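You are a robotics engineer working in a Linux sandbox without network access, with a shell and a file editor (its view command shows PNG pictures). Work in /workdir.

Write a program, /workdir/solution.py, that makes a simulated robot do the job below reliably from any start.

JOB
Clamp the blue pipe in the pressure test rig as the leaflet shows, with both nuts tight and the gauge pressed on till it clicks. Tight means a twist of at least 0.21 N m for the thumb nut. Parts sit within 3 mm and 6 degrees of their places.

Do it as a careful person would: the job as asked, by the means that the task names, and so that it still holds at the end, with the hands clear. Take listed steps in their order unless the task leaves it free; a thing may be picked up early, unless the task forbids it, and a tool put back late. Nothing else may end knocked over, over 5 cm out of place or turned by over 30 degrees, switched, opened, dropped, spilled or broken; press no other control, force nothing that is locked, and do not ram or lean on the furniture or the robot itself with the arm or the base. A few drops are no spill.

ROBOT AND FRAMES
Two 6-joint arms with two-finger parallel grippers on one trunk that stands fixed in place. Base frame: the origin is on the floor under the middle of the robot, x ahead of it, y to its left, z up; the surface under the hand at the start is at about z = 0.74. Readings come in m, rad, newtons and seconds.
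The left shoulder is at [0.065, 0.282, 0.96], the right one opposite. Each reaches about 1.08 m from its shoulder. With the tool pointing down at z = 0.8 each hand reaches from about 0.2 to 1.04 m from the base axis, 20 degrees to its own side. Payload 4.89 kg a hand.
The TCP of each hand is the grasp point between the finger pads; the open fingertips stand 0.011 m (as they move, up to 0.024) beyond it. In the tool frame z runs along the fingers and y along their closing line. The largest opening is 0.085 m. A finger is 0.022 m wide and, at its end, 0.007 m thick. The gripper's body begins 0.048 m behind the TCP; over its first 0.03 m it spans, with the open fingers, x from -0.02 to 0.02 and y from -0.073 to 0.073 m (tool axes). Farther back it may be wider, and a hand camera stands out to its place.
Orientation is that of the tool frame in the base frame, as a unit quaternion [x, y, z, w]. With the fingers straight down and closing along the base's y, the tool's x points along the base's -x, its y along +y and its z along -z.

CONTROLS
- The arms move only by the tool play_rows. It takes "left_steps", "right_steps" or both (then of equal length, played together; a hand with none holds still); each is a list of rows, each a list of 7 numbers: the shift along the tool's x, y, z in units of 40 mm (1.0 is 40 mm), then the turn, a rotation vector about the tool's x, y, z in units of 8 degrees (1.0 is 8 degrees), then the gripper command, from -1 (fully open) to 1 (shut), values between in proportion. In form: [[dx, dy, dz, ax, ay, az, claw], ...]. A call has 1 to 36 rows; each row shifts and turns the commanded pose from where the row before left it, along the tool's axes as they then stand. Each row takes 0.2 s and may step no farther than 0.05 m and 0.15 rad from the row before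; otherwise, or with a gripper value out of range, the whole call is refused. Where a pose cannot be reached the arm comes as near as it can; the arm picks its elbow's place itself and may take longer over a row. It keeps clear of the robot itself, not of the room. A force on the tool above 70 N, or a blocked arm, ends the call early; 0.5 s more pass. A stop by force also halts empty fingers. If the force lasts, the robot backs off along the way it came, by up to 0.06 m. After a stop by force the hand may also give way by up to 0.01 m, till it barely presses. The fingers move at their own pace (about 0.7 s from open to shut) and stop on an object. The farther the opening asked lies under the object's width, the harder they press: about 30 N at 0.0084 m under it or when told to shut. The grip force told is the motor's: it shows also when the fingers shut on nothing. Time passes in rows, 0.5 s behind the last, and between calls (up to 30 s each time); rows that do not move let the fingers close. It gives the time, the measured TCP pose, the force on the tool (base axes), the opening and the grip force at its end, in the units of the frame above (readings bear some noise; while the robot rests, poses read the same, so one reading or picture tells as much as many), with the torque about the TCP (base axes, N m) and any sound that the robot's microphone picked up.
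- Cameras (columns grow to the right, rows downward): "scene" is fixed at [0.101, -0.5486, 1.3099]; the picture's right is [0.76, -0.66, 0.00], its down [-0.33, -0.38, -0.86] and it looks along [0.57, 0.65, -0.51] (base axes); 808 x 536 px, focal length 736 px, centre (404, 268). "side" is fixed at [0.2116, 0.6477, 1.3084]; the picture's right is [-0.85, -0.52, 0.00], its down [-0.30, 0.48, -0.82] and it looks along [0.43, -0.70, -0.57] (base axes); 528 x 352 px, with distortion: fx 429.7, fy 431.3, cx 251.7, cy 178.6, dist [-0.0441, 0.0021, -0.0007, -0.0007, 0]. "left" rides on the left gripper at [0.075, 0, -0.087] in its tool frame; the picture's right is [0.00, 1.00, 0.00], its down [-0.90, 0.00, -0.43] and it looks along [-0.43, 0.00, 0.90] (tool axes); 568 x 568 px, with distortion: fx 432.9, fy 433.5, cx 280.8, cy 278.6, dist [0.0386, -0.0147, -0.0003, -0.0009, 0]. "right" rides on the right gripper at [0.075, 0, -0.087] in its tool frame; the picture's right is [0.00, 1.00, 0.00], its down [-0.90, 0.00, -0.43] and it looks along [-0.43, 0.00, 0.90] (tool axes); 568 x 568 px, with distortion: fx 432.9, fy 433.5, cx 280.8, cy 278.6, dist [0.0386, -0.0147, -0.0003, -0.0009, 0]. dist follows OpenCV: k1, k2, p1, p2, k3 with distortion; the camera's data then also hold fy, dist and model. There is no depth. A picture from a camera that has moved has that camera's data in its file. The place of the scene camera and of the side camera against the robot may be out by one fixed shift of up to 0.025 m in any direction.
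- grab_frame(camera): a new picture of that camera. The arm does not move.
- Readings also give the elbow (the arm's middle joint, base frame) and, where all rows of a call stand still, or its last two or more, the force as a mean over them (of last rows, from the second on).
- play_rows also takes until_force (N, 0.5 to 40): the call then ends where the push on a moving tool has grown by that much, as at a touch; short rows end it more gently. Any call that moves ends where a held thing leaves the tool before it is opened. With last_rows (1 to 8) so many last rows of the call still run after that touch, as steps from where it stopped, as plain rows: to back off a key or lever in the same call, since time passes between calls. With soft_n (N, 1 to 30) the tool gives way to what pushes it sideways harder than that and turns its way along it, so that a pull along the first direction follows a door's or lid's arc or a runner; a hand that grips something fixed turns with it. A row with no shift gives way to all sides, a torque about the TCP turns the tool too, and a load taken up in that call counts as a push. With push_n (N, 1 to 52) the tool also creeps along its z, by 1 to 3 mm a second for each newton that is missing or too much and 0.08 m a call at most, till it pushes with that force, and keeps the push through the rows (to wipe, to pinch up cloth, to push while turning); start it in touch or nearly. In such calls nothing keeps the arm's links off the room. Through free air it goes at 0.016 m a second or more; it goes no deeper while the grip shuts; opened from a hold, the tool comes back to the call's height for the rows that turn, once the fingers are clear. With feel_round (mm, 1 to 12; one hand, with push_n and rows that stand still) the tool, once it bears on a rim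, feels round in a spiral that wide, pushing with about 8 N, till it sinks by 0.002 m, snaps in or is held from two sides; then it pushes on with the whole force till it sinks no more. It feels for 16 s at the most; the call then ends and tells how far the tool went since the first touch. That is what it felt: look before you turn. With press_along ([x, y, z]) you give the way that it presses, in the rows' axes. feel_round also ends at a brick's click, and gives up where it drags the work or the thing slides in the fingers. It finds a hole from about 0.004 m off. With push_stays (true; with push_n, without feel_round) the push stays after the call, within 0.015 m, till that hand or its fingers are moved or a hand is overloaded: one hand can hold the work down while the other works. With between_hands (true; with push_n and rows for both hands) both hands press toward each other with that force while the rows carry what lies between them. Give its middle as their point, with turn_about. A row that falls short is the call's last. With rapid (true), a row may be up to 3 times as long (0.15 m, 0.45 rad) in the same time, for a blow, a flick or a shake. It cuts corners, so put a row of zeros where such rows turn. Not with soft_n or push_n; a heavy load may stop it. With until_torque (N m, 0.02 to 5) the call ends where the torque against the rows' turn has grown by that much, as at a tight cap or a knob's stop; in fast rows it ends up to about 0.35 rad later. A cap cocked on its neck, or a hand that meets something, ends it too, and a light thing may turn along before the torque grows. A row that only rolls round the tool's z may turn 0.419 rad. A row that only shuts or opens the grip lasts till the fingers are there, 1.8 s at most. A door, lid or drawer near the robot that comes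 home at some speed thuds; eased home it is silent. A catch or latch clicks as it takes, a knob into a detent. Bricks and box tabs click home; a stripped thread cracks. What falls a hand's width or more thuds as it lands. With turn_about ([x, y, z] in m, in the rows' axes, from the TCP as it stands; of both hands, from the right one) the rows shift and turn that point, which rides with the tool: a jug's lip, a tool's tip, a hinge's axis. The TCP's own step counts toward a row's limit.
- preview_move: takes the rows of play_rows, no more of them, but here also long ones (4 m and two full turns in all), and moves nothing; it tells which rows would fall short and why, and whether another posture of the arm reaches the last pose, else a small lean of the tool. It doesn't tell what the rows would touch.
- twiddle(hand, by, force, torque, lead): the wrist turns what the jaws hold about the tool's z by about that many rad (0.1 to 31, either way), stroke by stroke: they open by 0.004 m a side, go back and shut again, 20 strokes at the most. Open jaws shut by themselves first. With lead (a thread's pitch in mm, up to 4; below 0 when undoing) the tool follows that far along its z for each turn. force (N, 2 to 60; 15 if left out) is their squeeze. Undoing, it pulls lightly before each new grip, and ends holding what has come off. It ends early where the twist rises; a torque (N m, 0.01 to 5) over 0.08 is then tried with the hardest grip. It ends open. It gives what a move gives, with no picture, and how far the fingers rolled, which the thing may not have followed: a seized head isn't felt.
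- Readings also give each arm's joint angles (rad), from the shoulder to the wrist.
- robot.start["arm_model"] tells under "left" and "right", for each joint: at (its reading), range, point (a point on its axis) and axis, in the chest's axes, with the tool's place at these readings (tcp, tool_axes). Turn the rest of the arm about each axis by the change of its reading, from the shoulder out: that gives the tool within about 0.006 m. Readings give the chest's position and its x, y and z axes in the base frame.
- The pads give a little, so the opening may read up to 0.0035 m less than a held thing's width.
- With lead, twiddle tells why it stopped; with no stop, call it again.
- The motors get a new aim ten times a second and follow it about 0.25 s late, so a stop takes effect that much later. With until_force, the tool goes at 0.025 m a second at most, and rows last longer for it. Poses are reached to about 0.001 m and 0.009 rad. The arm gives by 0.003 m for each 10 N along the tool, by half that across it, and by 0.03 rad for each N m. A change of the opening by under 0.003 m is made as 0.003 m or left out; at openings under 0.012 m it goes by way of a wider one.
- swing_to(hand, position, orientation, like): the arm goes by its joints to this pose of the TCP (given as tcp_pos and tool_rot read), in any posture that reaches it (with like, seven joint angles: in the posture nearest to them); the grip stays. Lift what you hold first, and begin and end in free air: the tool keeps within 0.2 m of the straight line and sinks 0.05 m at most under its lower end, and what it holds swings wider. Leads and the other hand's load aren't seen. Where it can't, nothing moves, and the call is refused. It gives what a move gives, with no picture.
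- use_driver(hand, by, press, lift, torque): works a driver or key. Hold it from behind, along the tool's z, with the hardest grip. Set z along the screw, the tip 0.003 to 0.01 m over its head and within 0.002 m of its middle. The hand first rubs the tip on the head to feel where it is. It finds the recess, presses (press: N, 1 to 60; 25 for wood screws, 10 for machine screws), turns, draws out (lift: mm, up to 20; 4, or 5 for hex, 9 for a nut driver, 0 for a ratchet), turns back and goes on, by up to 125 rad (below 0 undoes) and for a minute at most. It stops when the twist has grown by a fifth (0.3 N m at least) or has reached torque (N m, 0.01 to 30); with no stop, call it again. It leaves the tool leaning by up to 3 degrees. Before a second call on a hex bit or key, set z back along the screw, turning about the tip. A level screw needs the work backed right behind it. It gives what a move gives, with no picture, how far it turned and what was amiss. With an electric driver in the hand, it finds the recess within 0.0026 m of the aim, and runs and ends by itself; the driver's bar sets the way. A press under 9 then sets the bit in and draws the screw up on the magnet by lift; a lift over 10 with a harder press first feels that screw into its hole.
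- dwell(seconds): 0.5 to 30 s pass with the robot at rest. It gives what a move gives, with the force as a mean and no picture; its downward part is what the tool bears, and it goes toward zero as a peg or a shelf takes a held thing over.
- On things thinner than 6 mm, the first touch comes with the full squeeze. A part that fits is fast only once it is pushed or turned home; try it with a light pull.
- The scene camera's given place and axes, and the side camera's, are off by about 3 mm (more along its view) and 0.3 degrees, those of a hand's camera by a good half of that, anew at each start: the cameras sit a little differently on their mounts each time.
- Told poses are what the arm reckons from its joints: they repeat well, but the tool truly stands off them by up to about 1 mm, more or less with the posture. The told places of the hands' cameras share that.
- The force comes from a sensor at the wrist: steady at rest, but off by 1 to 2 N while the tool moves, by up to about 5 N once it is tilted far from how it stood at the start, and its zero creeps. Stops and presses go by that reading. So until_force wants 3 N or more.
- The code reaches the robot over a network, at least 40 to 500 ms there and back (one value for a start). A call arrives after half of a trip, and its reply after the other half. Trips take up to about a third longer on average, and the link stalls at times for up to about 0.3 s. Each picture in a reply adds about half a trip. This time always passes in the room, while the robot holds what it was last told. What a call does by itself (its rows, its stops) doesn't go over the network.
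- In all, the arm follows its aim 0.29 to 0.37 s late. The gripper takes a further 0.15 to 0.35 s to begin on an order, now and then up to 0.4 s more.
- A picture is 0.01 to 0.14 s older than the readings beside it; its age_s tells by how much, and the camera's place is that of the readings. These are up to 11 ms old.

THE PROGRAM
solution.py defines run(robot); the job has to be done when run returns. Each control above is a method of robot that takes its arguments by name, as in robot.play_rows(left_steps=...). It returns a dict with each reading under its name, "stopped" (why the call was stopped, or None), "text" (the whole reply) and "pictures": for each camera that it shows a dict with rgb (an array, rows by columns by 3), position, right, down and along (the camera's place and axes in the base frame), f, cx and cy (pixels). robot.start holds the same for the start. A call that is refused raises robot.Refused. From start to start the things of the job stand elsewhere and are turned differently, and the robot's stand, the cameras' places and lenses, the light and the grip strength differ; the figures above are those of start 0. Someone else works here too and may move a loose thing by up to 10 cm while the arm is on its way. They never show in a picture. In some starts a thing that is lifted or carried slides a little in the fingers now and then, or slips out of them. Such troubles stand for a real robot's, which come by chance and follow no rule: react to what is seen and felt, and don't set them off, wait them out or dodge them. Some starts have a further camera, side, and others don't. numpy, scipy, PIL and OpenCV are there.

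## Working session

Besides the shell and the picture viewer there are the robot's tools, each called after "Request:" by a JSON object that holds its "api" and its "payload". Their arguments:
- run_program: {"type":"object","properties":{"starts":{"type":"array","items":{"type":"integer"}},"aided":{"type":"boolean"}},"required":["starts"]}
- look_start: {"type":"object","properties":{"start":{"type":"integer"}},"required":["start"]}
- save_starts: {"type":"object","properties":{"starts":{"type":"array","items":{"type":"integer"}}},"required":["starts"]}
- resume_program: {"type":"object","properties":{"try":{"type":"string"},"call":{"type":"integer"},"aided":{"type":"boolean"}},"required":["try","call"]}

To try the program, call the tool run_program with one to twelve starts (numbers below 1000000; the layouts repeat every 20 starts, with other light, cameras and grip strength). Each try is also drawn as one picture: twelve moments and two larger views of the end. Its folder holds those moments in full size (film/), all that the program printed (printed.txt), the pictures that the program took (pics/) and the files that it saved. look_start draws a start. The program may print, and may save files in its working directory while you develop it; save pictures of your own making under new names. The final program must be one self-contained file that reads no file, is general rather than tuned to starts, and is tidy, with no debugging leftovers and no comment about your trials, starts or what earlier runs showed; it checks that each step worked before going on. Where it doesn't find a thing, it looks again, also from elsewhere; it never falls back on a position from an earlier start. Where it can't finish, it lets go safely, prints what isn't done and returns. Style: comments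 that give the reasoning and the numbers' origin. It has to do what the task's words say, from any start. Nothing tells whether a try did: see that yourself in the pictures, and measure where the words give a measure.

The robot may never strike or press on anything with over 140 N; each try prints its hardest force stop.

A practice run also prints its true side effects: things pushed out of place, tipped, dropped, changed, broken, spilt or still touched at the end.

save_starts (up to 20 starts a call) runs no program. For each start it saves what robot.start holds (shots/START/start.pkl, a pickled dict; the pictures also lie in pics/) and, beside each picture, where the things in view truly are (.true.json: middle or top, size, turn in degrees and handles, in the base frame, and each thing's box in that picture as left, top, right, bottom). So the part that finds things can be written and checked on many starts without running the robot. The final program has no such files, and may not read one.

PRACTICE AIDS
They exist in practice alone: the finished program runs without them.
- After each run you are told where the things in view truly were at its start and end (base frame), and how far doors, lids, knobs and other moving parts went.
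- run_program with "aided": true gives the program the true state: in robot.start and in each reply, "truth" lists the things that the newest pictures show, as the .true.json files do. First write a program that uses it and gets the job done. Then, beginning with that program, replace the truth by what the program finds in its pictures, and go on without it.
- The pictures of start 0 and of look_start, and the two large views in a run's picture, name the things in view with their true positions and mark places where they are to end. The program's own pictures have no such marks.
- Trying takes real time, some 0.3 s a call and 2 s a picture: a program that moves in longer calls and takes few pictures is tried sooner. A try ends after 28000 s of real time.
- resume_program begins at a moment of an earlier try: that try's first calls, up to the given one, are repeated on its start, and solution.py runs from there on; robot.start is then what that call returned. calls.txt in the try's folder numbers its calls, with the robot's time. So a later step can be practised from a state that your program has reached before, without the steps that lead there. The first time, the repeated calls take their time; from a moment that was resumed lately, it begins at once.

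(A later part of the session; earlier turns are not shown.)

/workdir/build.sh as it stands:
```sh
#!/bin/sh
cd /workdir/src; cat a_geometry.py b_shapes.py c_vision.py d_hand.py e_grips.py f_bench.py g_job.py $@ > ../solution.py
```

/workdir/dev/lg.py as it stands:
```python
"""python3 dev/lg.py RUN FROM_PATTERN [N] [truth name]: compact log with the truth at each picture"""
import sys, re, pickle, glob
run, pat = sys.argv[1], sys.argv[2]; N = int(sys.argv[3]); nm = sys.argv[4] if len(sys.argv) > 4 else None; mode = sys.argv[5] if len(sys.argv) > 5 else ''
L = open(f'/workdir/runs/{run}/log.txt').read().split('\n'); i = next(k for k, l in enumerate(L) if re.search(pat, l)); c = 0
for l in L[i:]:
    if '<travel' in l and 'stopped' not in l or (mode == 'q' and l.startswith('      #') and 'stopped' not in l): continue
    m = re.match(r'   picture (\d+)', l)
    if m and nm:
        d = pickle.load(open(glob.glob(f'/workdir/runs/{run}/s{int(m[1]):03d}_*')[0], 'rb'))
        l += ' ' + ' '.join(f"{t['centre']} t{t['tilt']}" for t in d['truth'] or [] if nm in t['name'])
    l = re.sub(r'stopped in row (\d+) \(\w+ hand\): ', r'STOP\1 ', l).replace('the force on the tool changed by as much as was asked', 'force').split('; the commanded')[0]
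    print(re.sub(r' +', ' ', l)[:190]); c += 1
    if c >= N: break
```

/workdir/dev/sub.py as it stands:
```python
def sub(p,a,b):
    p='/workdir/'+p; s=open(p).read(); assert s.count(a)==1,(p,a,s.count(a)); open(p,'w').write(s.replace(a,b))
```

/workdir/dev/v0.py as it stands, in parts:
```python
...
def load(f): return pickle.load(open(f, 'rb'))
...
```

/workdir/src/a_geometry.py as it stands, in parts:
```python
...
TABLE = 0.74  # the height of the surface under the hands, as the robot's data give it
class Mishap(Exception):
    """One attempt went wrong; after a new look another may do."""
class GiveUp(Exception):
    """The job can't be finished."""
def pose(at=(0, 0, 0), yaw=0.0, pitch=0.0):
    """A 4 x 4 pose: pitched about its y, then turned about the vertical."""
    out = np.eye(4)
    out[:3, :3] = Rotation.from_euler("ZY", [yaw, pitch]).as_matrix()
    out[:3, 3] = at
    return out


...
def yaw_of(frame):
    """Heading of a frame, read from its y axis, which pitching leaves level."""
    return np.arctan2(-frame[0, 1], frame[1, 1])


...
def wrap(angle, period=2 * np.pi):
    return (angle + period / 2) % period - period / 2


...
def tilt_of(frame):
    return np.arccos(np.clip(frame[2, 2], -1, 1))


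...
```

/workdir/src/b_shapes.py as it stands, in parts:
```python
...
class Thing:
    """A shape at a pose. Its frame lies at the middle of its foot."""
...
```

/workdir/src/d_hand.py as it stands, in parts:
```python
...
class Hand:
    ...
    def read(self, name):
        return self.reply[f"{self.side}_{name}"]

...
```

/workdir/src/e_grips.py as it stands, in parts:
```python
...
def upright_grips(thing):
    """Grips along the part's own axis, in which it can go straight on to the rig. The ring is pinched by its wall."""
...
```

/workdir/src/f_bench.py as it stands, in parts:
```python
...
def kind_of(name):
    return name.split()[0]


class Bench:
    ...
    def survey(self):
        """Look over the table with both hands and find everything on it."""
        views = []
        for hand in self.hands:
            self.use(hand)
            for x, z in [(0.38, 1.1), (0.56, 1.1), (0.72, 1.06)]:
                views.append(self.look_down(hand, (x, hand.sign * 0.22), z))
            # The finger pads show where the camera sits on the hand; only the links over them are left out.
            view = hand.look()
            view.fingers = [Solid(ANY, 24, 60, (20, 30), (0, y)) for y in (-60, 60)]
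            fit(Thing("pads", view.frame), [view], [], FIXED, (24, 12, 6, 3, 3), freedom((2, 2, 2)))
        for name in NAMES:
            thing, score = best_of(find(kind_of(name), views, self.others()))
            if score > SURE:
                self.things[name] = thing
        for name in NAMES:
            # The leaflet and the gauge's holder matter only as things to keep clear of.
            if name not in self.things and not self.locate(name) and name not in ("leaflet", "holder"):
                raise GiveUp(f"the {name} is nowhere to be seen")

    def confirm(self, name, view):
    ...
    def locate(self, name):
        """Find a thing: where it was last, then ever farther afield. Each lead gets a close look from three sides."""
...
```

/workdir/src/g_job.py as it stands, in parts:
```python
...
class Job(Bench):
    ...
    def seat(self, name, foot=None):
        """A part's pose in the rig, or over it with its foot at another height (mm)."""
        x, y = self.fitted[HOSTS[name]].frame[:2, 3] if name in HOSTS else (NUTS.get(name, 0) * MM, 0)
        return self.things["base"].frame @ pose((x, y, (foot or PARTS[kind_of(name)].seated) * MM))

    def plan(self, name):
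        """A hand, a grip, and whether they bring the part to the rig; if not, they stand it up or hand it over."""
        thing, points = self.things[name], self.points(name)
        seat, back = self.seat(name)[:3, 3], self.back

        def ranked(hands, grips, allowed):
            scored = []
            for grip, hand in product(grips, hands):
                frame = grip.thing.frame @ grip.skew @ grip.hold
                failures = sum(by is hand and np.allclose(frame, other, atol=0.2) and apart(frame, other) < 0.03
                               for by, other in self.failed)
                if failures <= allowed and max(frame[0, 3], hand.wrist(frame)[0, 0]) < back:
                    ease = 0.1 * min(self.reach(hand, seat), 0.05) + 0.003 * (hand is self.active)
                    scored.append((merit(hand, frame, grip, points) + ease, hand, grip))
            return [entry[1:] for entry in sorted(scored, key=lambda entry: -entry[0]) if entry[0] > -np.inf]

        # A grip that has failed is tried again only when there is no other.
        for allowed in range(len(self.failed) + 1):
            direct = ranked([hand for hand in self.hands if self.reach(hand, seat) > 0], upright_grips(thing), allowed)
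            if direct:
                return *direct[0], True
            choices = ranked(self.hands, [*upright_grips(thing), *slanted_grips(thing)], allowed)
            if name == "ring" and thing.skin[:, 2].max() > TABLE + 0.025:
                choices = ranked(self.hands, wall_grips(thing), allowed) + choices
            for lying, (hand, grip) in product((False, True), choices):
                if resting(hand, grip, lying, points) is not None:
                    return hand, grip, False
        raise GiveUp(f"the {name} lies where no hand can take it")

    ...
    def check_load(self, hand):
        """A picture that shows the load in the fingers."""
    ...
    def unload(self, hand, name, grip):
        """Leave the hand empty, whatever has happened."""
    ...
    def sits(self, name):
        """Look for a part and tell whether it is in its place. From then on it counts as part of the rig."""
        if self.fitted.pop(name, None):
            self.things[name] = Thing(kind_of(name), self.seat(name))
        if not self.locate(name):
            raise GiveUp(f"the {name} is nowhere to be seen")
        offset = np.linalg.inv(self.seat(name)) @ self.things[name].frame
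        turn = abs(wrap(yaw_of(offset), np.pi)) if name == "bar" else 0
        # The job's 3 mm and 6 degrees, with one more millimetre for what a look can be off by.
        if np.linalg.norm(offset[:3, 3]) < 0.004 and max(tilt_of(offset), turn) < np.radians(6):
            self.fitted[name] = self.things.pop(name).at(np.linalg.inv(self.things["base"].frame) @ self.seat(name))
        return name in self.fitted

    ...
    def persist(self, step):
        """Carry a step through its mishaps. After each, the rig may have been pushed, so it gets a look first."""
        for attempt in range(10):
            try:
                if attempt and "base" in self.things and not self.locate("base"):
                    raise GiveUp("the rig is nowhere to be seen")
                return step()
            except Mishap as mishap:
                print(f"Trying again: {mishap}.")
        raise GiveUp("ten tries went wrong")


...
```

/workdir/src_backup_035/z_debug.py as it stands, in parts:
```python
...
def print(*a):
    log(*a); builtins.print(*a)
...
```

View /workdir/tmp/a.png

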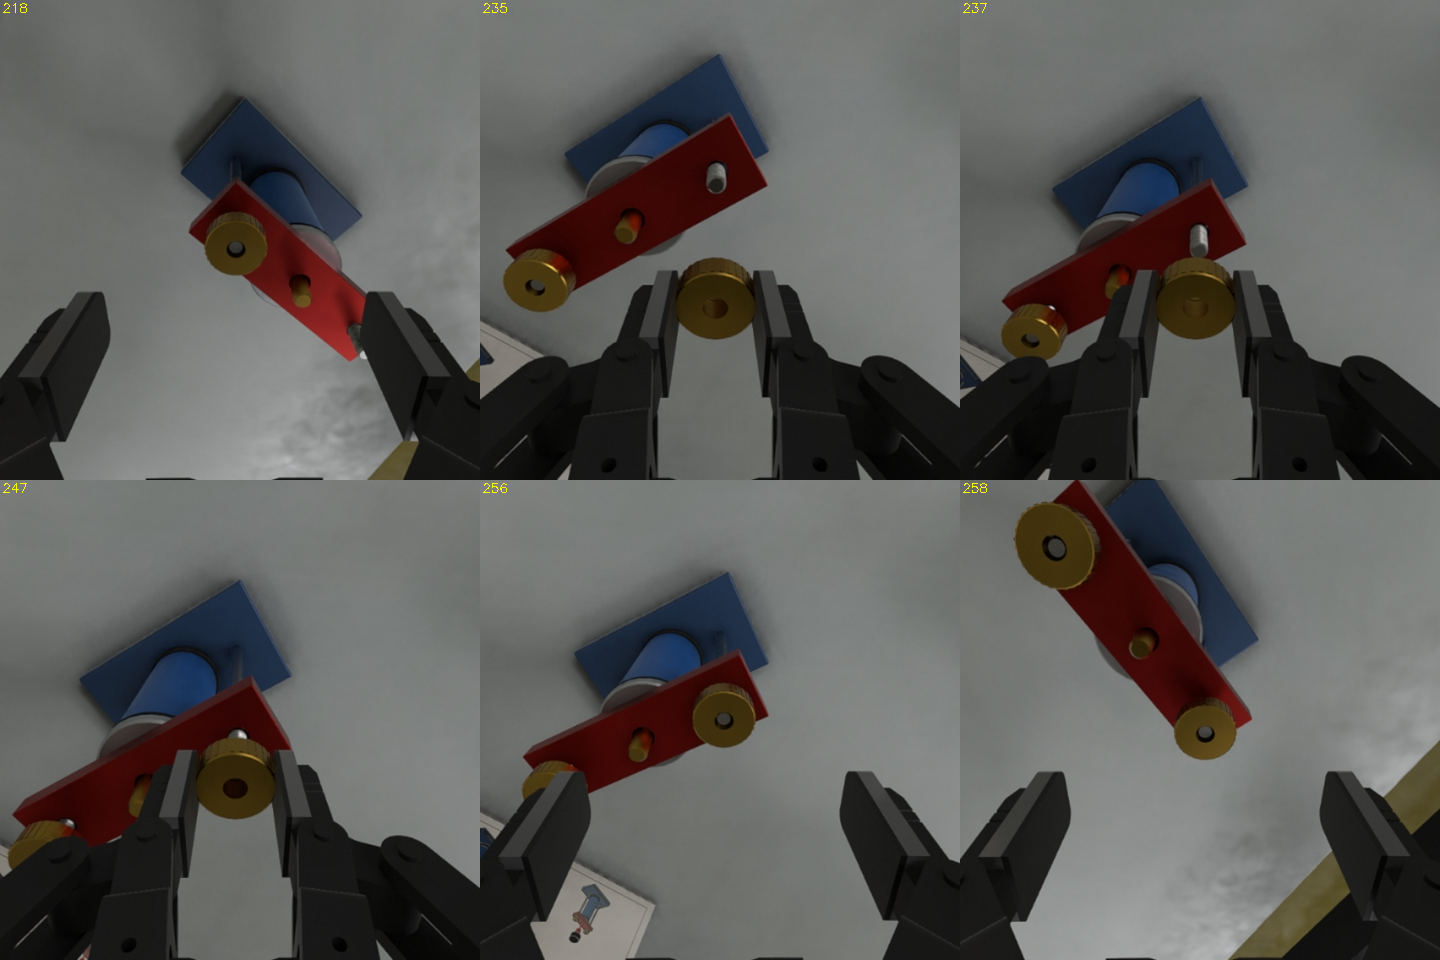

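```bash
cd /workdir; python3 - <<'E'
exec(open('dev/sub.py').read())
sub('src/g_job.py', '''        if self.fitted.pop(name, None):
            self.things[name] = Thing(kind_of(name), self.seat(name))
        if not self.locate(name):
            raise GiveUp(f"the {name} is nowhere to be seen")
        offset = np.linalg.inv(self.seat(name)) @ self.things[name].frame
        turn = abs(wrap(yaw_of(offset), np.pi)) if name == "bar" else 0
        # The job's 3 mm and 6 degrees, with one more millimetre for what a look can be off by.
        if np.linalg.norm(offset[:3, 3]) < 0.004 and max(tilt_of(offset), turn) < np.radians(6):
''', '''        def in_place():
            offset = np.linalg.inv(self.seat(name)) @ self.things[name].frame
            turn = abs(wrap(yaw_of(offset), np.pi)) if name == "bar" else 0
            # The job's 3 mm and 6 degrees, with one more millimetre for what a look can be off by.
            return np.linalg.norm(offset[:3, 3]) < 0.004 and max(tilt_of(offset), turn) < np.radians(6)

        if self.fitted.pop(name, None):
            self.things[name] = Thing(kind_of(name), self.seat(name))
        self.need(name)
        if not in_place() and self.things[name].frame[2, 3] > TABLE + 0.015:
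            self.need("base")  # the part is up in the rig, so maybe the two have shifted together
        if in_place():
''')
sub('src/g_job.py', '''                if attempt and "base" in self.things and not self.locate("base"):
                    raise GiveUp("the rig is nowhere to be seen")
''', '''                if attempt and "base" in self.things:
                    self.need("base")
''')
sub('src/g_job.py', 'raise GiveUp(f"the {name} lies where no hand can take it")', 'raise Mishap(f"the {name} lies where no hand can take it")')
sub('src/f_bench.py', '''            # The leaflet and the gauge's holder matter only as things to keep clear of.
            if name not in self.things and not self.locate(name) and name not in ("leaflet", "holder"):
                raise GiveUp(f"the {name} is nowhere to be seen")
''', '''            if name not in self.things:
                # The leaflet and the gauge's holder matter only as things to keep clear of.
                (self.locate if name in ("leaflet", "holder") else self.need)(name)

    def need(self, name):
        """Find a thing that the job can't do without."""
        if not self.locate(name):
            raise GiveUp(f"the {name} is nowhere to be seen")
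''')
E
cat > src/z_exp.py <<'E'

_steps2 = Job.steps
def _first(job):
    d = _LOAD; hand = job.active
    hand.load, hand.load_width, hand.opening = Thing('ring', np.array(d)), 0.0085, 0
    grip = next(upright_grips(Thing('ring', pose((0.6, 0.2, TABLE)))))
    try: job.check_load(hand)
    except Mishap as m: print('MISHAP', m)
    job.unload(hand, 'ring', grip)
Job.steps = lambda job: [('unload', partial(_first, job))] + list(_steps2(job))
E
python3 - <<'E' >> src/z_exp.py
import pickle, glob
print('_LOAD =', pickle.load(open(glob.glob('/workdir/runs/033_start8/s030_*')[0], 'rb'))['load'][1].tolist())
E
python3 dev/mkresume.py 033_start8 30 1 1 z_exp.py
```

```text
['base', 'leaflet', 'bar', 'pipe', 'gauge', 'holder', 'plug', 'nut 1', 'nut 2'] [] left {'left': 3, 'right': 3}
```

Request:
{"api": "resume_program", "payload": {"try": "033_start8", "call": 117, "aided": true}}

```text
start 8: the program ran to its end; ended at 397 s after 98 calls; force stops 0; side effects: none; picture: runs/045_start8/film.png
truly, at the start (base frame, m): pipe test base middle [0.683, 0.124, 0.83], turned -99.0 degrees; seal ring middle [0.634, 0.259, 0.745], turned -152.0 degrees; water pipe middle [0.443, -0.009, 0.795], turned -99.0 degrees; end plug middle [0.575, 0.116, 0.766], turned -82.0 degrees; clamp bar middle [0.542, -0.017, 0.746], turned 102.0 degrees; thumb nut middle [0.436, -0.091, 0.747], turned 53.0 degrees; thumb nut middle [0.607, -0.168, 0.747], turned -120.0 degrees; pressure gauge middle [0.743, -0.193, 0.765], turned -144.0 degrees; gauge holder middle [0.66, -0.26, 0.751], turned -90.0 degrees; leaflet middle [0.9, 0.101, 0.873], turned -88.0 degrees
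truly, at the end (base frame, m): pipe test base middle [0.683, 0.124, 0.83], turned -99.0 degrees; seal ring middle [0.683, 0.124, 0.763], turned 110.0 degrees; water pipe middle [0.443, -0.009, 0.795], turned -99.0 degrees; end plug middle [0.575, 0.116, 0.766], turned -82.0 degrees; clamp bar middle [0.542, -0.017, 0.746], turned 102.0 degrees; thumb nut middle [0.436, -0.091, 0.747], turned 53.0 degrees; thumb nut middle [0.607, -0.168, 0.747], turned -120.0 degrees; pressure gauge middle [0.743, -0.193, 0.765], turned -144.0 degrees
MISHAP the ring has slid too far up the fingers
  CAUGHT ring q 0.52 [0.6827 0.1235 0.7738] yaw -94 tilt 6.4
The pipe is clamped, both nuts are tight and the gauge has clicked on.
turns cpu 5
```

```bash
cd /workdir; python3 dev/lg.py 045_start8 'picture' 75 ring | cut -c1-150
```

```text
 picture 0 check_load-persist [0.691, 0.124, 0.793] t0
 HELD ring q 0.78 was 0.77 [-0.3 -0. 0.6] -0.0
MISHAP the ring has slid too far up the fingers
 #2 221.3 l grip<unload<persist [0.7134 0.1227 0.8047] yaw -94 tilt 0.3 F [-0.5, 0.7, 0.3] Tz 0.02 w 0.0084 36.9
 picture 1 set_down-unload [0.44, 0.239, 0.796] t0
 HELD ring q 0.84 was 0.81 [-0.3 -0.2 0.4] 0.0
 #7 230.6 l move<go<set_down [0.4393 0.2636 0.7723] yaw -0 tilt 0.1 F [0.2, 0.0, 0.0] Tz 0.01 w 0.0084 36.6
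 #8 232.3 l move<set_down<unload [0.4398 0.2634 0.7646] yaw -0 tilt 0.1 F [-0.2, 0.2, 0.6] Tz 0.01 w 0.0084 36.7 STOP5 force
 #9 233.7 l grip<release<set_down [0.4397 0.2633 0.7645] yaw -0 tilt 0.1 F [0.0, 0.2, 0.5] Tz 0.02 w 0.0219 0.1
 #10 235.3 l move<go<release [0.4393 0.2635 0.7941] yaw -0 tilt 0.1 F [0.2, 0.1, -0.2] Tz -0.01 w 0.0219 0.1
 #11 236.9 l grip<release<set_down [0.4393 0.2635 0.794 ] yaw -0 tilt 0.1 F [0.0, 0.1, -0.3] Tz -0.01 w 0.0084 37.0
 #12 238.3 l grip<pry_ring_off<set_down [0.4393 0.2635 0.794 ] yaw -0 tilt 0.1 F [0.3, 0.0, -0.4] Tz -0.01 w 0.0224 0.0
 #13 239.9 l move<go<pry_ring_off [0.4396 0.2634 0.7944] yaw -0 tilt 17.3 F [0.4, -0.3, -0.7] Tz 0.01 w 0.0224 0.0
 #14 242.9 l move<pry_ring_off<set_down [0.4399 0.2634 0.7682] yaw -0 tilt 17.3 F [0.7, 0.3, 0.1] Tz 0.03 w 0.0224 0.1 STOP12 force
 #15 244.2 l grip<release<pry_ring_off [0.4397 0.2634 0.7689] yaw -0 tilt 17.3 F [0.8, 0.3, 1.8] Tz 0.01 w 0.0405 0.1
 #16 245.8 l move<go<release [0.4394 0.2633 0.7985] yaw -0 tilt 17.3 F [0.6, -0.4, -1.9] Tz 0.0 w 0.0405 0.0
 #17 247.5 l grip<release<pry_ring_off [0.4394 0.2633 0.7984] yaw -0 tilt 17.3 F [0.3, -0.1, -1.9] Tz 0.0 w 0.0 27.9
 #20 253.1 l grip<look_down<locate [0.4405 0.2402 0.9798] yaw -7 tilt 0.2 F [-0.2, 0.4, -0.1] Tz 0.01 w 0.0848 0.0
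 picture 2 look_down-locate [0.439, 0.242, 0.745] t0
 CONFIRM ring True q 0.87 [0.4391 0.2419 0.74 ] yaw 2 tilt 0.0 [-0.9 1.9 0. ]
 picture 3 look_down-locate [0.439, 0.242, 0.745] t0
 CONFIRM ring True q 0.81 [0.4392 0.2415 0.74 ] yaw 1 tilt 0.0 [ 0.1 -0.4 0. ]
PLAN ring left direct True thing tilt 0 hand [0.4388 0.2633 0.7684] yaw 1 tilt 0.0 pitch -0 opening 0.022 room 0.124 bonus 0.016
 #24 258.4 l grip<pick<handle [0.4404 0.2403 0.9799] yaw 73 tilt 0.3 F [-0.2, 0.4, 0.0] Tz 0.01 w 0.0219 0.0
 picture 4 check-pick [0.439, 0.242, 0.745] t0
 CONFIRM ring True q 0.89 [0.4393 0.2419 0.74 ] yaw 1 tilt 0.0 [0.1 0.5 0. ]
 #28 264.3 l move<go<pick [0.4384 0.2644 0.7878] yaw 1 tilt 0.1 F [0.8, 0.4, 0.4] Tz 0.01 w 0.0219 0.1
 #29 265.9 l move<pick<handle [0.4389 0.2636 0.7682] yaw 1 tilt 0.2 F [0.1, -0.1, 0.6] Tz 0.01 w 0.0219 0.0
 picture 5 check-pick [0.439, 0.242, 0.745] t0
 CONFIRM ring True q 0.86 [0.4394 0.2416 0.74 ] yaw 2 tilt 0.0 [ 0.1 -0.3 0. ]
 #31 267.6 l grip<pick<handle [0.4388 0.2636 0.7681] yaw 1 tilt 0.2 F [0.1, -0.2, 0.6] Tz 0.02 w 0.0092 36.8
 #32 268.6 l move<go<pick [0.4387 0.2639 0.788 ] yaw 1 tilt 0.1 F [-0.4, 0.4, -0.6] Tz -0.01 w 0.0092 36.9
 picture 6 check_load-put_on [0.682, 0.094, 0.949] t0
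 HELD ring q 0.79 was 0.60 [ 0. -0.7 0. ] -0.0
 SIGHT ring q 0.91 [-0.8 -0. 0. ] [0.6826 0.1239 0.758 ] yaw 81 tilt 0.0
 #36 276.0 l move<go<put_on [0.7051 0.1227 0.973 ] yaw -94 tilt 0.5 F [-0.3, 0.2, -0.1] Tz 0.01 w 0.0092 36.5
 #37 282.4 l move<go<put_on [0.7052 0.1223 0.8361] yaw -94 tilt 0.4 F [-0.1, 0.1, 0.3] Tz 0.01 w 0.0092 36.7
 picture 7 check_load-put_on [0.683, 0.124, 0.813] t0
 HELD ring q 0.82 was 0.64 [-0.3 -0.6 0.7] 0.0
 #39 283.8 l move<go<settle [0.7048 0.1224 0.8228] yaw -94 tilt 0.3 F [0.1, 0.7, 0.6] Tz 0.02 w 0.0092 37.1
 #40 284.8 l move<go<settle [0.7046 0.1231 0.8205] yaw -94 tilt 0.1 F [0.3, -0.1, 0.5] Tz 0.01 w 0.0092 36.7
 #41 285.8 l move<go<settle [0.704 0.122 0.8197] yaw -94 tilt 0.1 F [0.3, -0.2, 0.3] Tz 0.02 w 0.0092 36.5
 #42 287.1 l force<lower<put_on [0.704 0.1221 0.8197] yaw -94 tilt 0.1 F [-0.2, 0.1, 0.4] Tz 0.01 w 0.0092 37.2
 #43 289.4 l move<lower<put_on [0.7042 0.1221 0.8107] yaw -94 tilt 0.1 F [0.7, 0.5, 0.3] Tz 0.02 w 0.0092 37.0 STOP8 force
 LOWER ring left 0.6
 #44 290.8 l grip<release<put_on [0.7042 0.1221 0.8107] yaw -94 tilt 0.1 F [-0.2, 0.9, 0.6] Tz 0.02 w 0.04 0.1
 #45 292.4 l move<go<release [0.7041 0.122 0.8409] yaw -94 tilt 0.1 F [0.0, 0.3, -0.2] Tz -0.01 w 0.04 0.0
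 #46 294.0 l grip<release<put_on [0.7041 0.122 0.8409] yaw -94 tilt 0.1 F [-0.3, 0.1, -0.4] Tz -0.02 w 0.0 29.2
 #49 300.4 l grip<look_down<locate [0.682 0.1241 0.9804] yaw -14 tilt 0.2 F [0.2, -0.2, 0.0] Tz -0.01 w 0.0848 0.1
 picture 8 look_down-locate [0.683, 0.124, 0.779] t11
 CONFIRM ring False q 0.22 [0.6826 0.1239 0.758 ] yaw -94 tilt 0.0 [0. 0. 0.]
 picture 9 look_down-locate [0.683, 0.124, 0.779] t11
 CONFIRM ring True q 0.44 [0.6818 0.1263 0.758 ] yaw -94 tilt 0.0 [-0.8 2.4 0. ]
 picture 10 look_down-locate [0.683, 0.124, 0.779] t11
 CONFIRM ring True q 0.36 [0.6809 0.1203 0.758 ] yaw -94 tilt 0.0 [-1. -6.1 0. ]
 FIND ring q 0.18 [0.6794 0.1203 0.7578] yaw -14 tilt 30.2 2s 6
 CAUGHT ring q 0.52 [0.6827 0.1235 0.7738] yaw -94 tilt 6.4
 picture 11 look_down-locate [0.683, 0.124, 0.779] t11
 CONFIRM base True q 0.93 [0.6831 0.1233 0.74 ] yaw 81 tilt 0.0 [ 0.5 -0.6 0. ]
 picture 12 look_down-locate [0.683, 0.124, 0.779] t11
 CONFIRM base True q 0.94 [0.6827 0.1236 0.74 ] yaw 81 tilt 0.0 [-0.4 0.3 0. ]
 #60 324.3 l grip<touch<free_ring [0.683 0.1241 0.9706] yaw -59 tilt 0.3 F [0.2, 0.2, 0.3] Tz 0.03 w 0.0 28.4
 #61 327.1 l move<go<settle [0.6824 0.1237 0.8345] yaw -59 tilt 0.1 F [-0.3, 0.1, 0.6] Tz 0.01 w 0.0 28.4
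 #62 328.1 l move<go<settle [0.6825 0.1238 0.8326] yaw -59 tilt 0.1 F [-0.2, -0.5, 0.4] Tz 0.02 w 0.0 28.3
 #63 329.1 l move<go<settle [0.6826 0.1237 0.8305] yaw -59 tilt 0.1 F [0.1, 0.4, 0.5] Tz 0.03 w 0.0 28.8
 #64 331.7 l move<touch<free_ring [0.6828 0.1238 0.8103] yaw -59 tilt 0.1 F [0.1, -0.7, 1.1] Tz 0.01 w 0.0 26.9 STOP8 force
 #65 332.7 l move<free_ring<fit_part [0.6824 0.124 0.8114] yaw -59 tilt 0.1 F [0.0, -0.5, 0.2] Tz -0.02 w 0.0 28.4
 #66 334.3 l grip<free_ring<fit_part [0.6825 0.124 0.8114] yaw -59 tilt 0.1 F [-0.1, -0.3, 0.2] Tz -0.01 w 0.0227 0.1
 #67 335.7 l grip<free_ring<fit_part [0.6825 0.124 0.8114] yaw -59 tilt 0.1 F [0.0, -0.5, 0.5] Tz -0.01 w 0.0 30.1
 #70 341.7 l grip<touch<free_ring [0.6826 0.1238 0.9692] yaw 41 tilt 0.2 F [-0.1, -0.2, 0.0] Tz 0.01 w 0.0 29.6
 #71 344.6 l move<go<settle [0.6828 0.1239 0.8333] yaw 41 tilt 0.2 F [-0.1, 0.0, 1.2] Tz 0.01 w 0.0 29.4
 #72 345.6 l move<go<settle [0.683 0.1237 0.8311] yaw 41 tilt 0.2 F [-0.2, 0.4, 0.8] Tz 0.03 w 0.0 30.0
 #73 346.6 l move<go<settle [0.6826 0.1237 0.829 ] yaw 41 tilt 0.3 F [-0.3, 0.4, 0.9] Tz 0.01 w 0.0 30.0
 #74 348.9 l move<touch<free_ring [0.6829 0.1237 0.8103] yaw 41 tilt 0.2 F [0.1, 0.4, 1.4] Tz 0.02 w 0.0 27.3 STOP8 force
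 #75 349.9 l move<free_ring<fit_part [0.6828 0.1236 0.8114] yaw 41 tilt 0.2 F [0.0, 0.2, 0.6] Tz 0.02 w 0.0 29.5
```

```bash
cd /workdir; ./build.sh; python3 -m pyflakes solution.py 2>/dev/null; python3 -c "import ast;ast.parse(open('solution.py').read())"; awk 'length>120' solution.py | wc -l; wc -l solution.py
```

```text
0
1497 solution.py
```

Request:
{"api": "run_program", "payload": {"starts": [70,71,72,73,74,75,76,77,78,79,80,88]}}

```text
start 70: the program ran to its end; ended at 1027 s after 445 calls; force stops 0; side effects: none; picture: runs/046_start70/film.png
truly, at the start (base frame, m): pipe test base middle [0.512, 0.074, 0.83], turned 163.0 degrees; seal ring middle [0.461, 0.183, 0.745], turned 82.0 degrees; water pipe middle [0.311, 0.071, 0.795], turned 36.0 degrees; end plug middle [0.597, 0.323, 0.766], turned 36.0 degrees; clamp bar middle [0.572, -0.113, 0.746], turned -125.0 degrees; thumb nut middle [0.463, -0.226, 0.747], turned 79.0 degrees; thumb nut middle [0.471, -0.368, 0.747], turned 121.0 degrees; pressure gauge middle [0.421, -0.074, 0.765], turned -121.0 degrees; gauge holder middle [0.61, -0.31, 0.751], turned -90.0 degrees; leaflet middle [0.843, 0.029, 0.873], turned -88.0 degrees
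truly, at the end (base frame, m): pipe test base middle [0.512, 0.074, 0.83], turned 163.0 degrees; seal ring middle [0.512, 0.074, 0.763], turned 24.0 degrees; water pipe middle [0.512, 0.074, 0.823], turned 13.0 degrees; end plug middle [0.511, 0.074, 0.89], turned 20.0 degrees; clamp bar middle [0.512, 0.074, 0.894], turned -18.0 degrees; thumb nut middle [0.557, 0.059, 0.907], turned 96.0 degrees; thumb nut middle [0.467, 0.088, 0.907], turned 135.0 degrees; pressure gauge middle [0.511, 0.074, 0.925], turned -102.0 degrees; gauge holder middle [0.61, -0.31, 0.751], turned -90.0 degrees
The nut 2 fell out of the fingers.
Trying again: the nut has slipped.
Trying again: the right arm was stopped: out of reach.
Trying again: the right arm was stopped: out of reach.
The pipe is clamped, both nuts are tight and the gauge has clicked on.

start 71: the program ran to its end; ended at 923 s after 343 calls; force stops 0; side effects: none; picture: runs/046_start71/film.png
truly, at the start (base frame, m): pipe test base middle [0.465, -0.028, 0.83], turned 55.0 degrees; seal ring middle [0.652, -0.073, 0.745], turned -136.0 degrees; water pipe middle [0.742, 0.256, 0.795], turned -110.0 degrees; end plug middle [0.563, 0.126, 0.766], turned 42.0 degrees; clamp bar middle [0.397, -0.212, 0.746], turned 105.0 degrees; thumb nut middle [0.494, -0.254, 0.747], turned -40.0 degrees; thumb nut middle [0.727, -0.018, 0.747], turned 25.0 degrees; pressure gauge middle [0.609, -0.243, 0.765], turned 113.0 degrees; gauge holder middle [0.66, -0.36, 0.751], turned -90.0 degrees
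truly, at the end (base frame, m): pipe test base middle [0.465, -0.028, 0.83], turned 55.0 degrees; seal ring middle [0.465, -0.028, 0.763], turned -104.0 degrees; water pipe middle [0.465, -0.027, 0.823], turned -91.0 degrees; end plug middle [0.465, -0.027, 0.89], turned 32.0 degrees; clamp bar middle [0.465, -0.028, 0.894], turned -125.0 degrees; thumb nut middle [0.438, -0.066, 0.907], turned -28.0 degrees; thumb nut middle [0.492, 0.011, 0.907], turned -10.0 degrees; pressure gauge middle [0.465, -0.027, 0.925], turned 129.0 degrees; gauge holder middle [0.66, -0.36, 0.751], turned -90.0 degrees
The pipe is clamped, both nuts are tight and the gauge has clicked on.

start 72: the program ran to its end; ended at 1124 s after 517 calls; force stops 0; side effects: none; picture: runs/046_start72/film.png
truly, at the start (base frame, m): pipe test base middle [0.658, -0.011, 0.83], turned -82.0 degrees; seal ring middle [0.533, 0.02, 0.745], turned -139.0 degrees; water pipe middle [0.709, 0.127, 0.795], turned -17.0 degrees; end plug middle [0.761, -0.059, 0.766], turned 5.0 degrees; clamp bar middle [0.534, -0.267, 0.746], turned 143.0 degrees; thumb nut middle [0.827, -0.385, 0.747], turned -102.0 degrees; thumb nut middle [0.728, -0.283, 0.747], turned -90.0 degrees; pressure gauge middle [0.646, -0.183, 0.765], turned -111.0 degrees; gauge holder middle [0.71, -0.36, 0.751], turned -90.0 degrees; leaflet middle [0.928, 0.03, 0.873], turned -91.0 degrees
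truly, at the end (base frame, m): pipe test base middle [0.658, -0.011, 0.83], turned -82.0 degrees; seal ring middle [0.658, -0.01, 0.763], turned -67.0 degrees; water pipe middle [0.658, -0.011, 0.823], turned -35.0 degrees; end plug middle [0.658, -0.011, 0.89], turned 5.0 degrees; clamp bar middle [0.659, -0.011, 0.894], turned -82.0 degrees; thumb nut middle [0.651, 0.036, 0.907], turned -90.0 degrees; thumb nut middle [0.665, -0.057, 0.907], turned -158.0 degrees; pressure gauge middle [0.613, -0.105, 0.775], turned 113.0 degrees
The ring fell out of the fingers.
Trying again: the ring has slipped.
The plug fell out of the fingers.
Trying again: the plug has slipped.
The gauge fell out of the fingers.
Trying again: the gauge has slipped.
Trying again: the gauge lies where no hand can take it.
Trying again: the gauge lies where no hand can take it.
Trying again: the gauge lies where no hand can take it.
Trying again: the gauge lies where no hand can take it.
Trying again: the gauge lies where no hand can take it.
Trying again: the gauge lies where no hand can take it.
Trying again: the gauge lies where no hand can take it.
Trying again: the gauge lies where no hand can take it.
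Trying again: the gauge lies where no hand can take it.
Stopped: ten tries went wrong. Not done: press the gauge on.

start 73: the program ran to its end; ended at 1002 s after 373 calls; force stops 0; side effects: none; picture: runs/046_start73/film.png
truly, at the start (base frame, m): pipe test base middle [0.64, 0.149, 0.83], turned 5.0 degrees; seal ring middle [0.498, 0.026, 0.745], turned -53.0 degrees; water pipe middle [0.477, 0.147, 0.795], turned 35.0 degrees; end plug middle [0.412, 0.246, 0.766], turned 76.0 degrees; clamp bar middle [0.445, -0.285, 0.746], turned -136.0 degrees; thumb nut middle [0.578, -0.061, 0.747], turned -46.0 degrees; thumb nut middle [0.736, -0.311, 0.747], turned 93.0 degrees; pressure gauge middle [0.724, -0.088, 0.765], turned -112.0 degrees; gauge holder middle [0.66, -0.31, 0.751], turned -90.0 degrees
truly, at the end (base frame, m): pipe test base middle [0.64, 0.15, 0.83], turned 5.0 degrees; seal ring middle [0.64, 0.15, 0.763], turned -87.0 degrees; water pipe middle [0.64, 0.15, 0.823], turned 33.0 degrees; end plug middle [0.639, 0.15, 0.89], turned 59.0 degrees; clamp bar middle [0.639, 0.15, 0.894], turned -175.0 degrees; thumb nut middle [0.687, 0.154, 0.907], turned -73.0 degrees; thumb nut middle [0.593, 0.145, 0.907], turned 139.0 degrees; pressure gauge middle [0.639, 0.15, 0.925], turned -104.0 degrees; gauge holder middle [0.66, -0.31, 0.751], turned -90.0 degrees
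The pipe is clamped, both nuts are tight and the gauge has clicked on.

start 74: the program ran to its end; ended at 832 s after 332 calls; force stops 0; side effects: none; picture: runs/046_start74/film.png
truly, at the start (base frame, m): pipe test base middle [0.614, 0.176, 0.83], turned 102.0 degrees; seal ring middle [0.417, 0.319, 0.745], turned -94.0 degrees; water pipe middle [0.489, 0.193, 0.795], turned -85.0 degrees; end plug middle [0.63, 0.365, 0.766], turned 93.0 degrees; clamp bar middle [0.748, -0.148, 0.746], turned -158.0 degrees; thumb nut middle [0.411, 0.219, 0.747], turned -67.0 degrees; thumb nut middle [0.382, 0.144, 0.747], turned -175.0 degrees; pressure gauge middle [0.506, 0.051, 0.765], turned 28.0 degrees; gauge holder middle [0.61, -0.11, 0.751], turned -90.0 degrees; leaflet middle [0.817, 0.181, 0.873], turned -80.0 degrees
truly, at the end (base frame, m): pipe test base middle [0.614, 0.176, 0.83], turned 102.0 degrees; seal ring middle [0.615, 0.176, 0.763], turned 177.0 degrees; water pipe middle [0.614, 0.176, 0.823], turned -109.0 degrees; end plug middle [0.615, 0.176, 0.89], turned 73.0 degrees; clamp bar middle [0.614, 0.175, 0.894], turned -78.0 degrees; thumb nut middle [0.624, 0.13, 0.907], turned -106.0 degrees; thumb nut middle [0.605, 0.222, 0.907], turned -170.0 degrees; pressure gauge middle [0.615, 0.176, 0.925], turned 43.0 degrees
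The pipe is clamped, both nuts are tight and the gauge has clicked on.

start 75: the program ran to its end; ended at 886 s after 361 calls; force stops 0; side effects: none; picture: runs/046_start75/film.png
truly, at the start (base frame, m): pipe test base middle [0.466, -0.12, 0.83], turned 155.0 degrees; seal ring middle [0.7, 0.151, 0.745], turned 117.0 degrees; water pipe middle [0.602, 0.093, 0.795], turned 7.0 degrees; end plug middle [0.642, -0.034, 0.766], turned 166.0 degrees; clamp bar middle [0.514, -0.297, 0.746], turned 45.0 degrees; thumb nut middle [0.751, -0.307, 0.747], turned -52.0 degrees; thumb nut middle [0.682, -0.178, 0.747], turned -90.0 degrees; pressure gauge middle [0.489, -0.439, 0.765], turned 112.0 degrees; leaflet middle [0.897, -0.04, 0.873], turned -86.0 degrees; gauge holder middle [0.66, -0.36, 0.751], turned -90.0 degrees
truly, at the end (base frame, m): pipe test base middle [0.466, -0.12, 0.83], turned 155.0 degrees; seal ring middle [0.467, -0.12, 0.763], turned 106.0 degrees; water pipe middle [0.467, -0.119, 0.823], turned -27.0 degrees; end plug middle [0.466, -0.119, 0.89], turned 151.0 degrees; clamp bar middle [0.466, -0.119, 0.894], turned -25.0 degrees; thumb nut middle [0.424, -0.099, 0.907], turned -29.0 degrees; thumb nut middle [0.509, -0.14, 0.907], turned -125.0 degrees; pressure gauge middle [0.466, -0.119, 0.925], turned 151.0 degrees; gauge holder middle [0.66, -0.36, 0.751], turned -90.0 degrees
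The ring fell out of the fingers.
Trying again: the ring has slipped.
The pipe is clamped, both nuts are tight and the gauge has clicked on.

start 76: the program ran to its end; ended at 1072 s after 369 calls; force stops 0; side effects: none; picture: runs/046_start76/film.png
truly, at the start (base frame, m): pipe test base middle [0.638, -0.052, 0.83], turned -105.0 degrees; seal ring middle [0.571, 0.12, 0.745], turned -144.0 degrees; water pipe middle [0.762, -0.013, 0.795], turned -142.0 degrees; end plug middle [0.672, 0.107, 0.766], turned 106.0 degrees; clamp bar middle [0.738, -0.234, 0.746], turned 84.0 degrees; thumb nut middle [0.41, -0.121, 0.747], turned 115.0 degrees; thumb nut middle [0.515, 0.019, 0.747], turned -18.0 degrees; pressure gauge middle [0.601, -0.35, 0.765], turned 50.0 degrees; gauge holder middle [0.71, -0.36, 0.751], turned -90.0 degrees
truly, at the end (base frame, m): pipe test base middle [0.638, -0.052, 0.83], turned -105.0 degrees; seal ring middle [0.638, -0.052, 0.763], turned -104.0 degrees; water pipe middle [0.638, -0.053, 0.823], turned -149.0 degrees; end plug middle [0.637, -0.053, 0.89], turned 91.0 degrees; clamp bar middle [0.638, -0.053, 0.894], turned 75.0 degrees; thumb nut middle [0.626, -0.098, 0.907], turned 100.0 degrees; thumb nut middle [0.65, -0.007, 0.907], turned -70.0 degrees; pressure gauge middle [0.637, -0.053, 0.925], turned 71.0 degrees
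The pipe is clamped, both nuts are tight and the gauge has clicked on.

start 77: the program ran to its end; ended at 948 s after 394 calls; force stops 0; side effects: none; picture: runs/046_start77/film.png
truly, at the start (base frame, m): pipe test base middle [0.664, -0.031, 0.83], turned 168.0 degrees; seal ring middle [0.665, 0.197, 0.745], turned 29.0 degrees; water pipe middle [0.723, 0.091, 0.795], turned 87.0 degrees; end plug middle [0.561, 0.13, 0.766], turned 34.0 degrees; clamp bar middle [0.544, -0.325, 0.746], turned 7.0 degrees; thumb nut middle [0.538, -0.146, 0.747], turned 149.0 degrees; thumb nut middle [0.59, -0.155, 0.747], turned 82.0 degrees; pressure gauge middle [0.4, -0.12, 0.765], turned -114.0 degrees; gauge holder middle [0.66, -0.36, 0.751], turned -90.0 degrees; leaflet middle [0.89, -0.115, 0.873], turned -87.0 degrees
truly, at the end (base frame, m): pipe test base middle [0.664, -0.03, 0.83], turned 168.0 degrees; seal ring middle [0.664, -0.03, 0.763], turned 34.0 degrees; water pipe middle [0.664, -0.03, 0.823], turned 85.0 degrees; end plug middle [0.664, -0.03, 0.89], turned 18.0 degrees; clamp bar middle [0.664, -0.03, 0.894], turned -12.0 degrees; thumb nut middle [0.71, -0.04, 0.907], turned 100.0 degrees; thumb nut middle [0.618, -0.021, 0.907], turned 90.0 degrees; pressure gauge middle [0.664, -0.03, 0.925], turned -123.0 degrees; gauge holder middle [0.66, -0.36, 0.751], turned -90.0 degrees
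Trying again: the ring is not where it was.
Trying again: the ring is not where it was.
The pipe is clamped, both nuts are tight and the gauge has clicked on.

start 78: the program ran to its end; ended at 891 s after 361 calls; force stops 0; side effects: none; picture: runs/046_start78/film.png
truly, at the start (base frame, m): pipe test base middle [0.687, 0.243, 0.83], turned -7.0 degrees; seal ring middle [0.453, 0.215, 0.745], turned 172.0 degrees; water pipe middle [0.641, 0.428, 0.795], turned -42.0 degrees; end plug middle [0.554, 0.228, 0.766], turned -61.0 degrees; clamp bar middle [0.598, 0.033, 0.746], turned -130.0 degrees; thumb nut middle [0.46, 0.08, 0.747], turned -142.0 degrees; thumb nut middle [0.7, -0.024, 0.747], turned 123.0 degrees; pressure gauge middle [0.683, -0.105, 0.765], turned 41.0 degrees; gauge holder middle [0.66, -0.21, 0.751], turned -90.0 degrees; leaflet middle [0.886, 0.066, 0.873], turned -89.0 degrees; pellet jar middle [0.95, 0.5, 0.787], turned -89.0 degrees
truly, at the end (base frame, m): pipe test base middle [0.687, 0.243, 0.83], turned -7.0 degrees; seal ring middle [0.687, 0.243, 0.763], turned 171.0 degrees; water pipe middle [0.687, 0.243, 0.823], turned -51.0 degrees; end plug middle [0.686, 0.243, 0.89], turned -52.0 degrees; clamp bar middle [0.686, 0.244, 0.894], turned 173.0 degrees; thumb nut middle [0.733, 0.237, 0.907], turned -116.0 degrees; thumb nut middle [0.64, 0.249, 0.907], turned 130.0 degrees; pressure gauge middle [0.686, 0.243, 0.925], turned 72.0 degrees
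The pipe is clamped, both nuts are tight and the gauge has clicked on.

start 79: the program ran to its end; ended at 961 s after 349 calls; force stops 0; side effects: none; picture: runs/046_start79/film.png
truly, at the start (base frame, m): pipe test base middle [0.651, 0.092, 0.83], turned 16.0 degrees; seal ring middle [0.5, 0.05, 0.745], turned -179.0 degrees; water pipe middle [0.732, 0.216, 0.795], turned 120.0 degrees; end plug middle [0.636, 0.264, 0.766], turned -68.0 degrees; clamp bar middle [0.564, -0.118, 0.746], turned -64.0 degrees; thumb nut middle [0.721, -0.223, 0.747], turned -59.0 degrees; thumb nut middle [0.668, -0.006, 0.747], turned -96.0 degrees; pressure gauge middle [0.577, -0.31, 0.765], turned 30.0 degrees; gauge holder middle [0.71, -0.31, 0.751], turned -90.0 degrees
truly, at the end (base frame, m): pipe test base middle [0.651, 0.092, 0.83], turned 16.0 degrees; seal ring middle [0.651, 0.093, 0.763], turned 165.0 degrees; water pipe middle [0.651, 0.093, 0.823], turned 103.0 degrees; end plug middle [0.65, 0.093, 0.89], turned -94.0 degrees; clamp bar middle [0.651, 0.092, 0.894], turned 16.0 degrees; thumb nut middle [0.606, 0.079, 0.907], turned -43.0 degrees; thumb nut middle [0.696, 0.105, 0.907], turned -165.0 degrees; pressure gauge middle [0.65, 0.093, 0.925], turned 68.0 degrees
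The pipe is clamped, both nuts are tight and the gauge has clicked on.

start 80: the program ran to its end; ended at 1164 s after 546 calls; force stops 0; side effects: none; picture: runs/046_start80/film.png
truly, at the start (base frame, m): pipe test base middle [0.544, 0.098, 0.83], turned 160.0 degrees; seal ring middle [0.486, 0.263, 0.745], turned 151.0 degrees; water pipe middle [0.695, 0.104, 0.795], turned -138.0 degrees; end plug middle [0.688, 0.241, 0.766], turned -34.0 degrees; clamp bar middle [0.721, -0.089, 0.746], turned 105.0 degrees; thumb nut middle [0.417, -0.093, 0.747], turned 143.0 degrees; thumb nut middle [0.638, -0.109, 0.747], turned 129.0 degrees; pressure gauge middle [0.768, -0.223, 0.765], turned 143.0 degrees; gauge holder middle [0.66, -0.26, 0.751], turned -90.0 degrees; leaflet middle [0.914, 0.06, 0.873], turned -91.0 degrees
truly, at the end (base frame, m): pipe test base middle [0.544, 0.097, 0.83], turned 160.0 degrees; seal ring middle [0.544, 0.097, 0.763], turned 123.0 degrees; water pipe middle [0.544, 0.098, 0.823], turned -136.0 degrees; end plug middle [0.544, 0.098, 0.89], turned -43.0 degrees; clamp bar middle [0.545, 0.098, 0.894], turned -20.0 degrees; thumb nut middle [0.588, 0.081, 0.907], turned 74.0 degrees; thumb nut middle [0.5, 0.114, 0.907], turned 156.0 degrees; pressure gauge middle [0.544, 0.098, 0.925], turned 134.0 degrees
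The nut 2 fell out of the fingers.
Trying again: the nut has slipped.
The nut 2 fell out of the fingers.
Trying again: the nut has slipped.
The gauge fell out of the fingers.
Trying again: the gauge has slipped.
Trying again: the gauge is not where it was.
The pipe is clamped, both nuts are tight and the gauge has clicked on.

start 88: the program ran to its end; ended at 892 s after 346 calls; force stops 0; side effects: none; picture: runs/046_start88/film.png
truly, at the start (base frame, m): pipe test base middle [0.683, 0.124, 0.83], turned -99.0 degrees; seal ring middle [0.634, 0.259, 0.745], turned -152.0 degrees; water pipe middle [0.443, -0.009, 0.795], turned -99.0 degrees; end plug middle [0.575, 0.116, 0.766], turned -82.0 degrees; clamp bar middle [0.542, -0.017, 0.746], turned 102.0 degrees; thumb nut middle [0.436, -0.091, 0.747], turned 53.0 degrees; thumb nut middle [0.607, -0.168, 0.747], turned -120.0 degrees; pressure gauge middle [0.743, -0.193, 0.765], turned -144.0 degrees; gauge holder middle [0.66, -0.26, 0.751], turned -90.0 degrees; leaflet middle [0.9, 0.101, 0.873], turned -88.0 degrees
truly, at the end (base frame, m): pipe test base middle [0.683, 0.124, 0.83], turned -99.0 degrees; seal ring middle [0.683, 0.124, 0.763], turned 121.0 degrees; water pipe middle [0.683, 0.123, 0.823], turned -120.0 degrees; end plug middle [0.682, 0.123, 0.89], turned -86.0 degrees; clamp bar middle [0.683, 0.124, 0.894], turned 81.0 degrees; thumb nut middle [0.69, 0.17, 0.907], turned 43.0 degrees; thumb nut middle [0.676, 0.077, 0.907], turned -94.0 degrees; pressure gauge middle [0.682, 0.123, 0.925], turned -115.0 degrees
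Trying again: the ring is not where it was.
The pipe is clamped, both nuts are tight and the gauge has clicked on.
```

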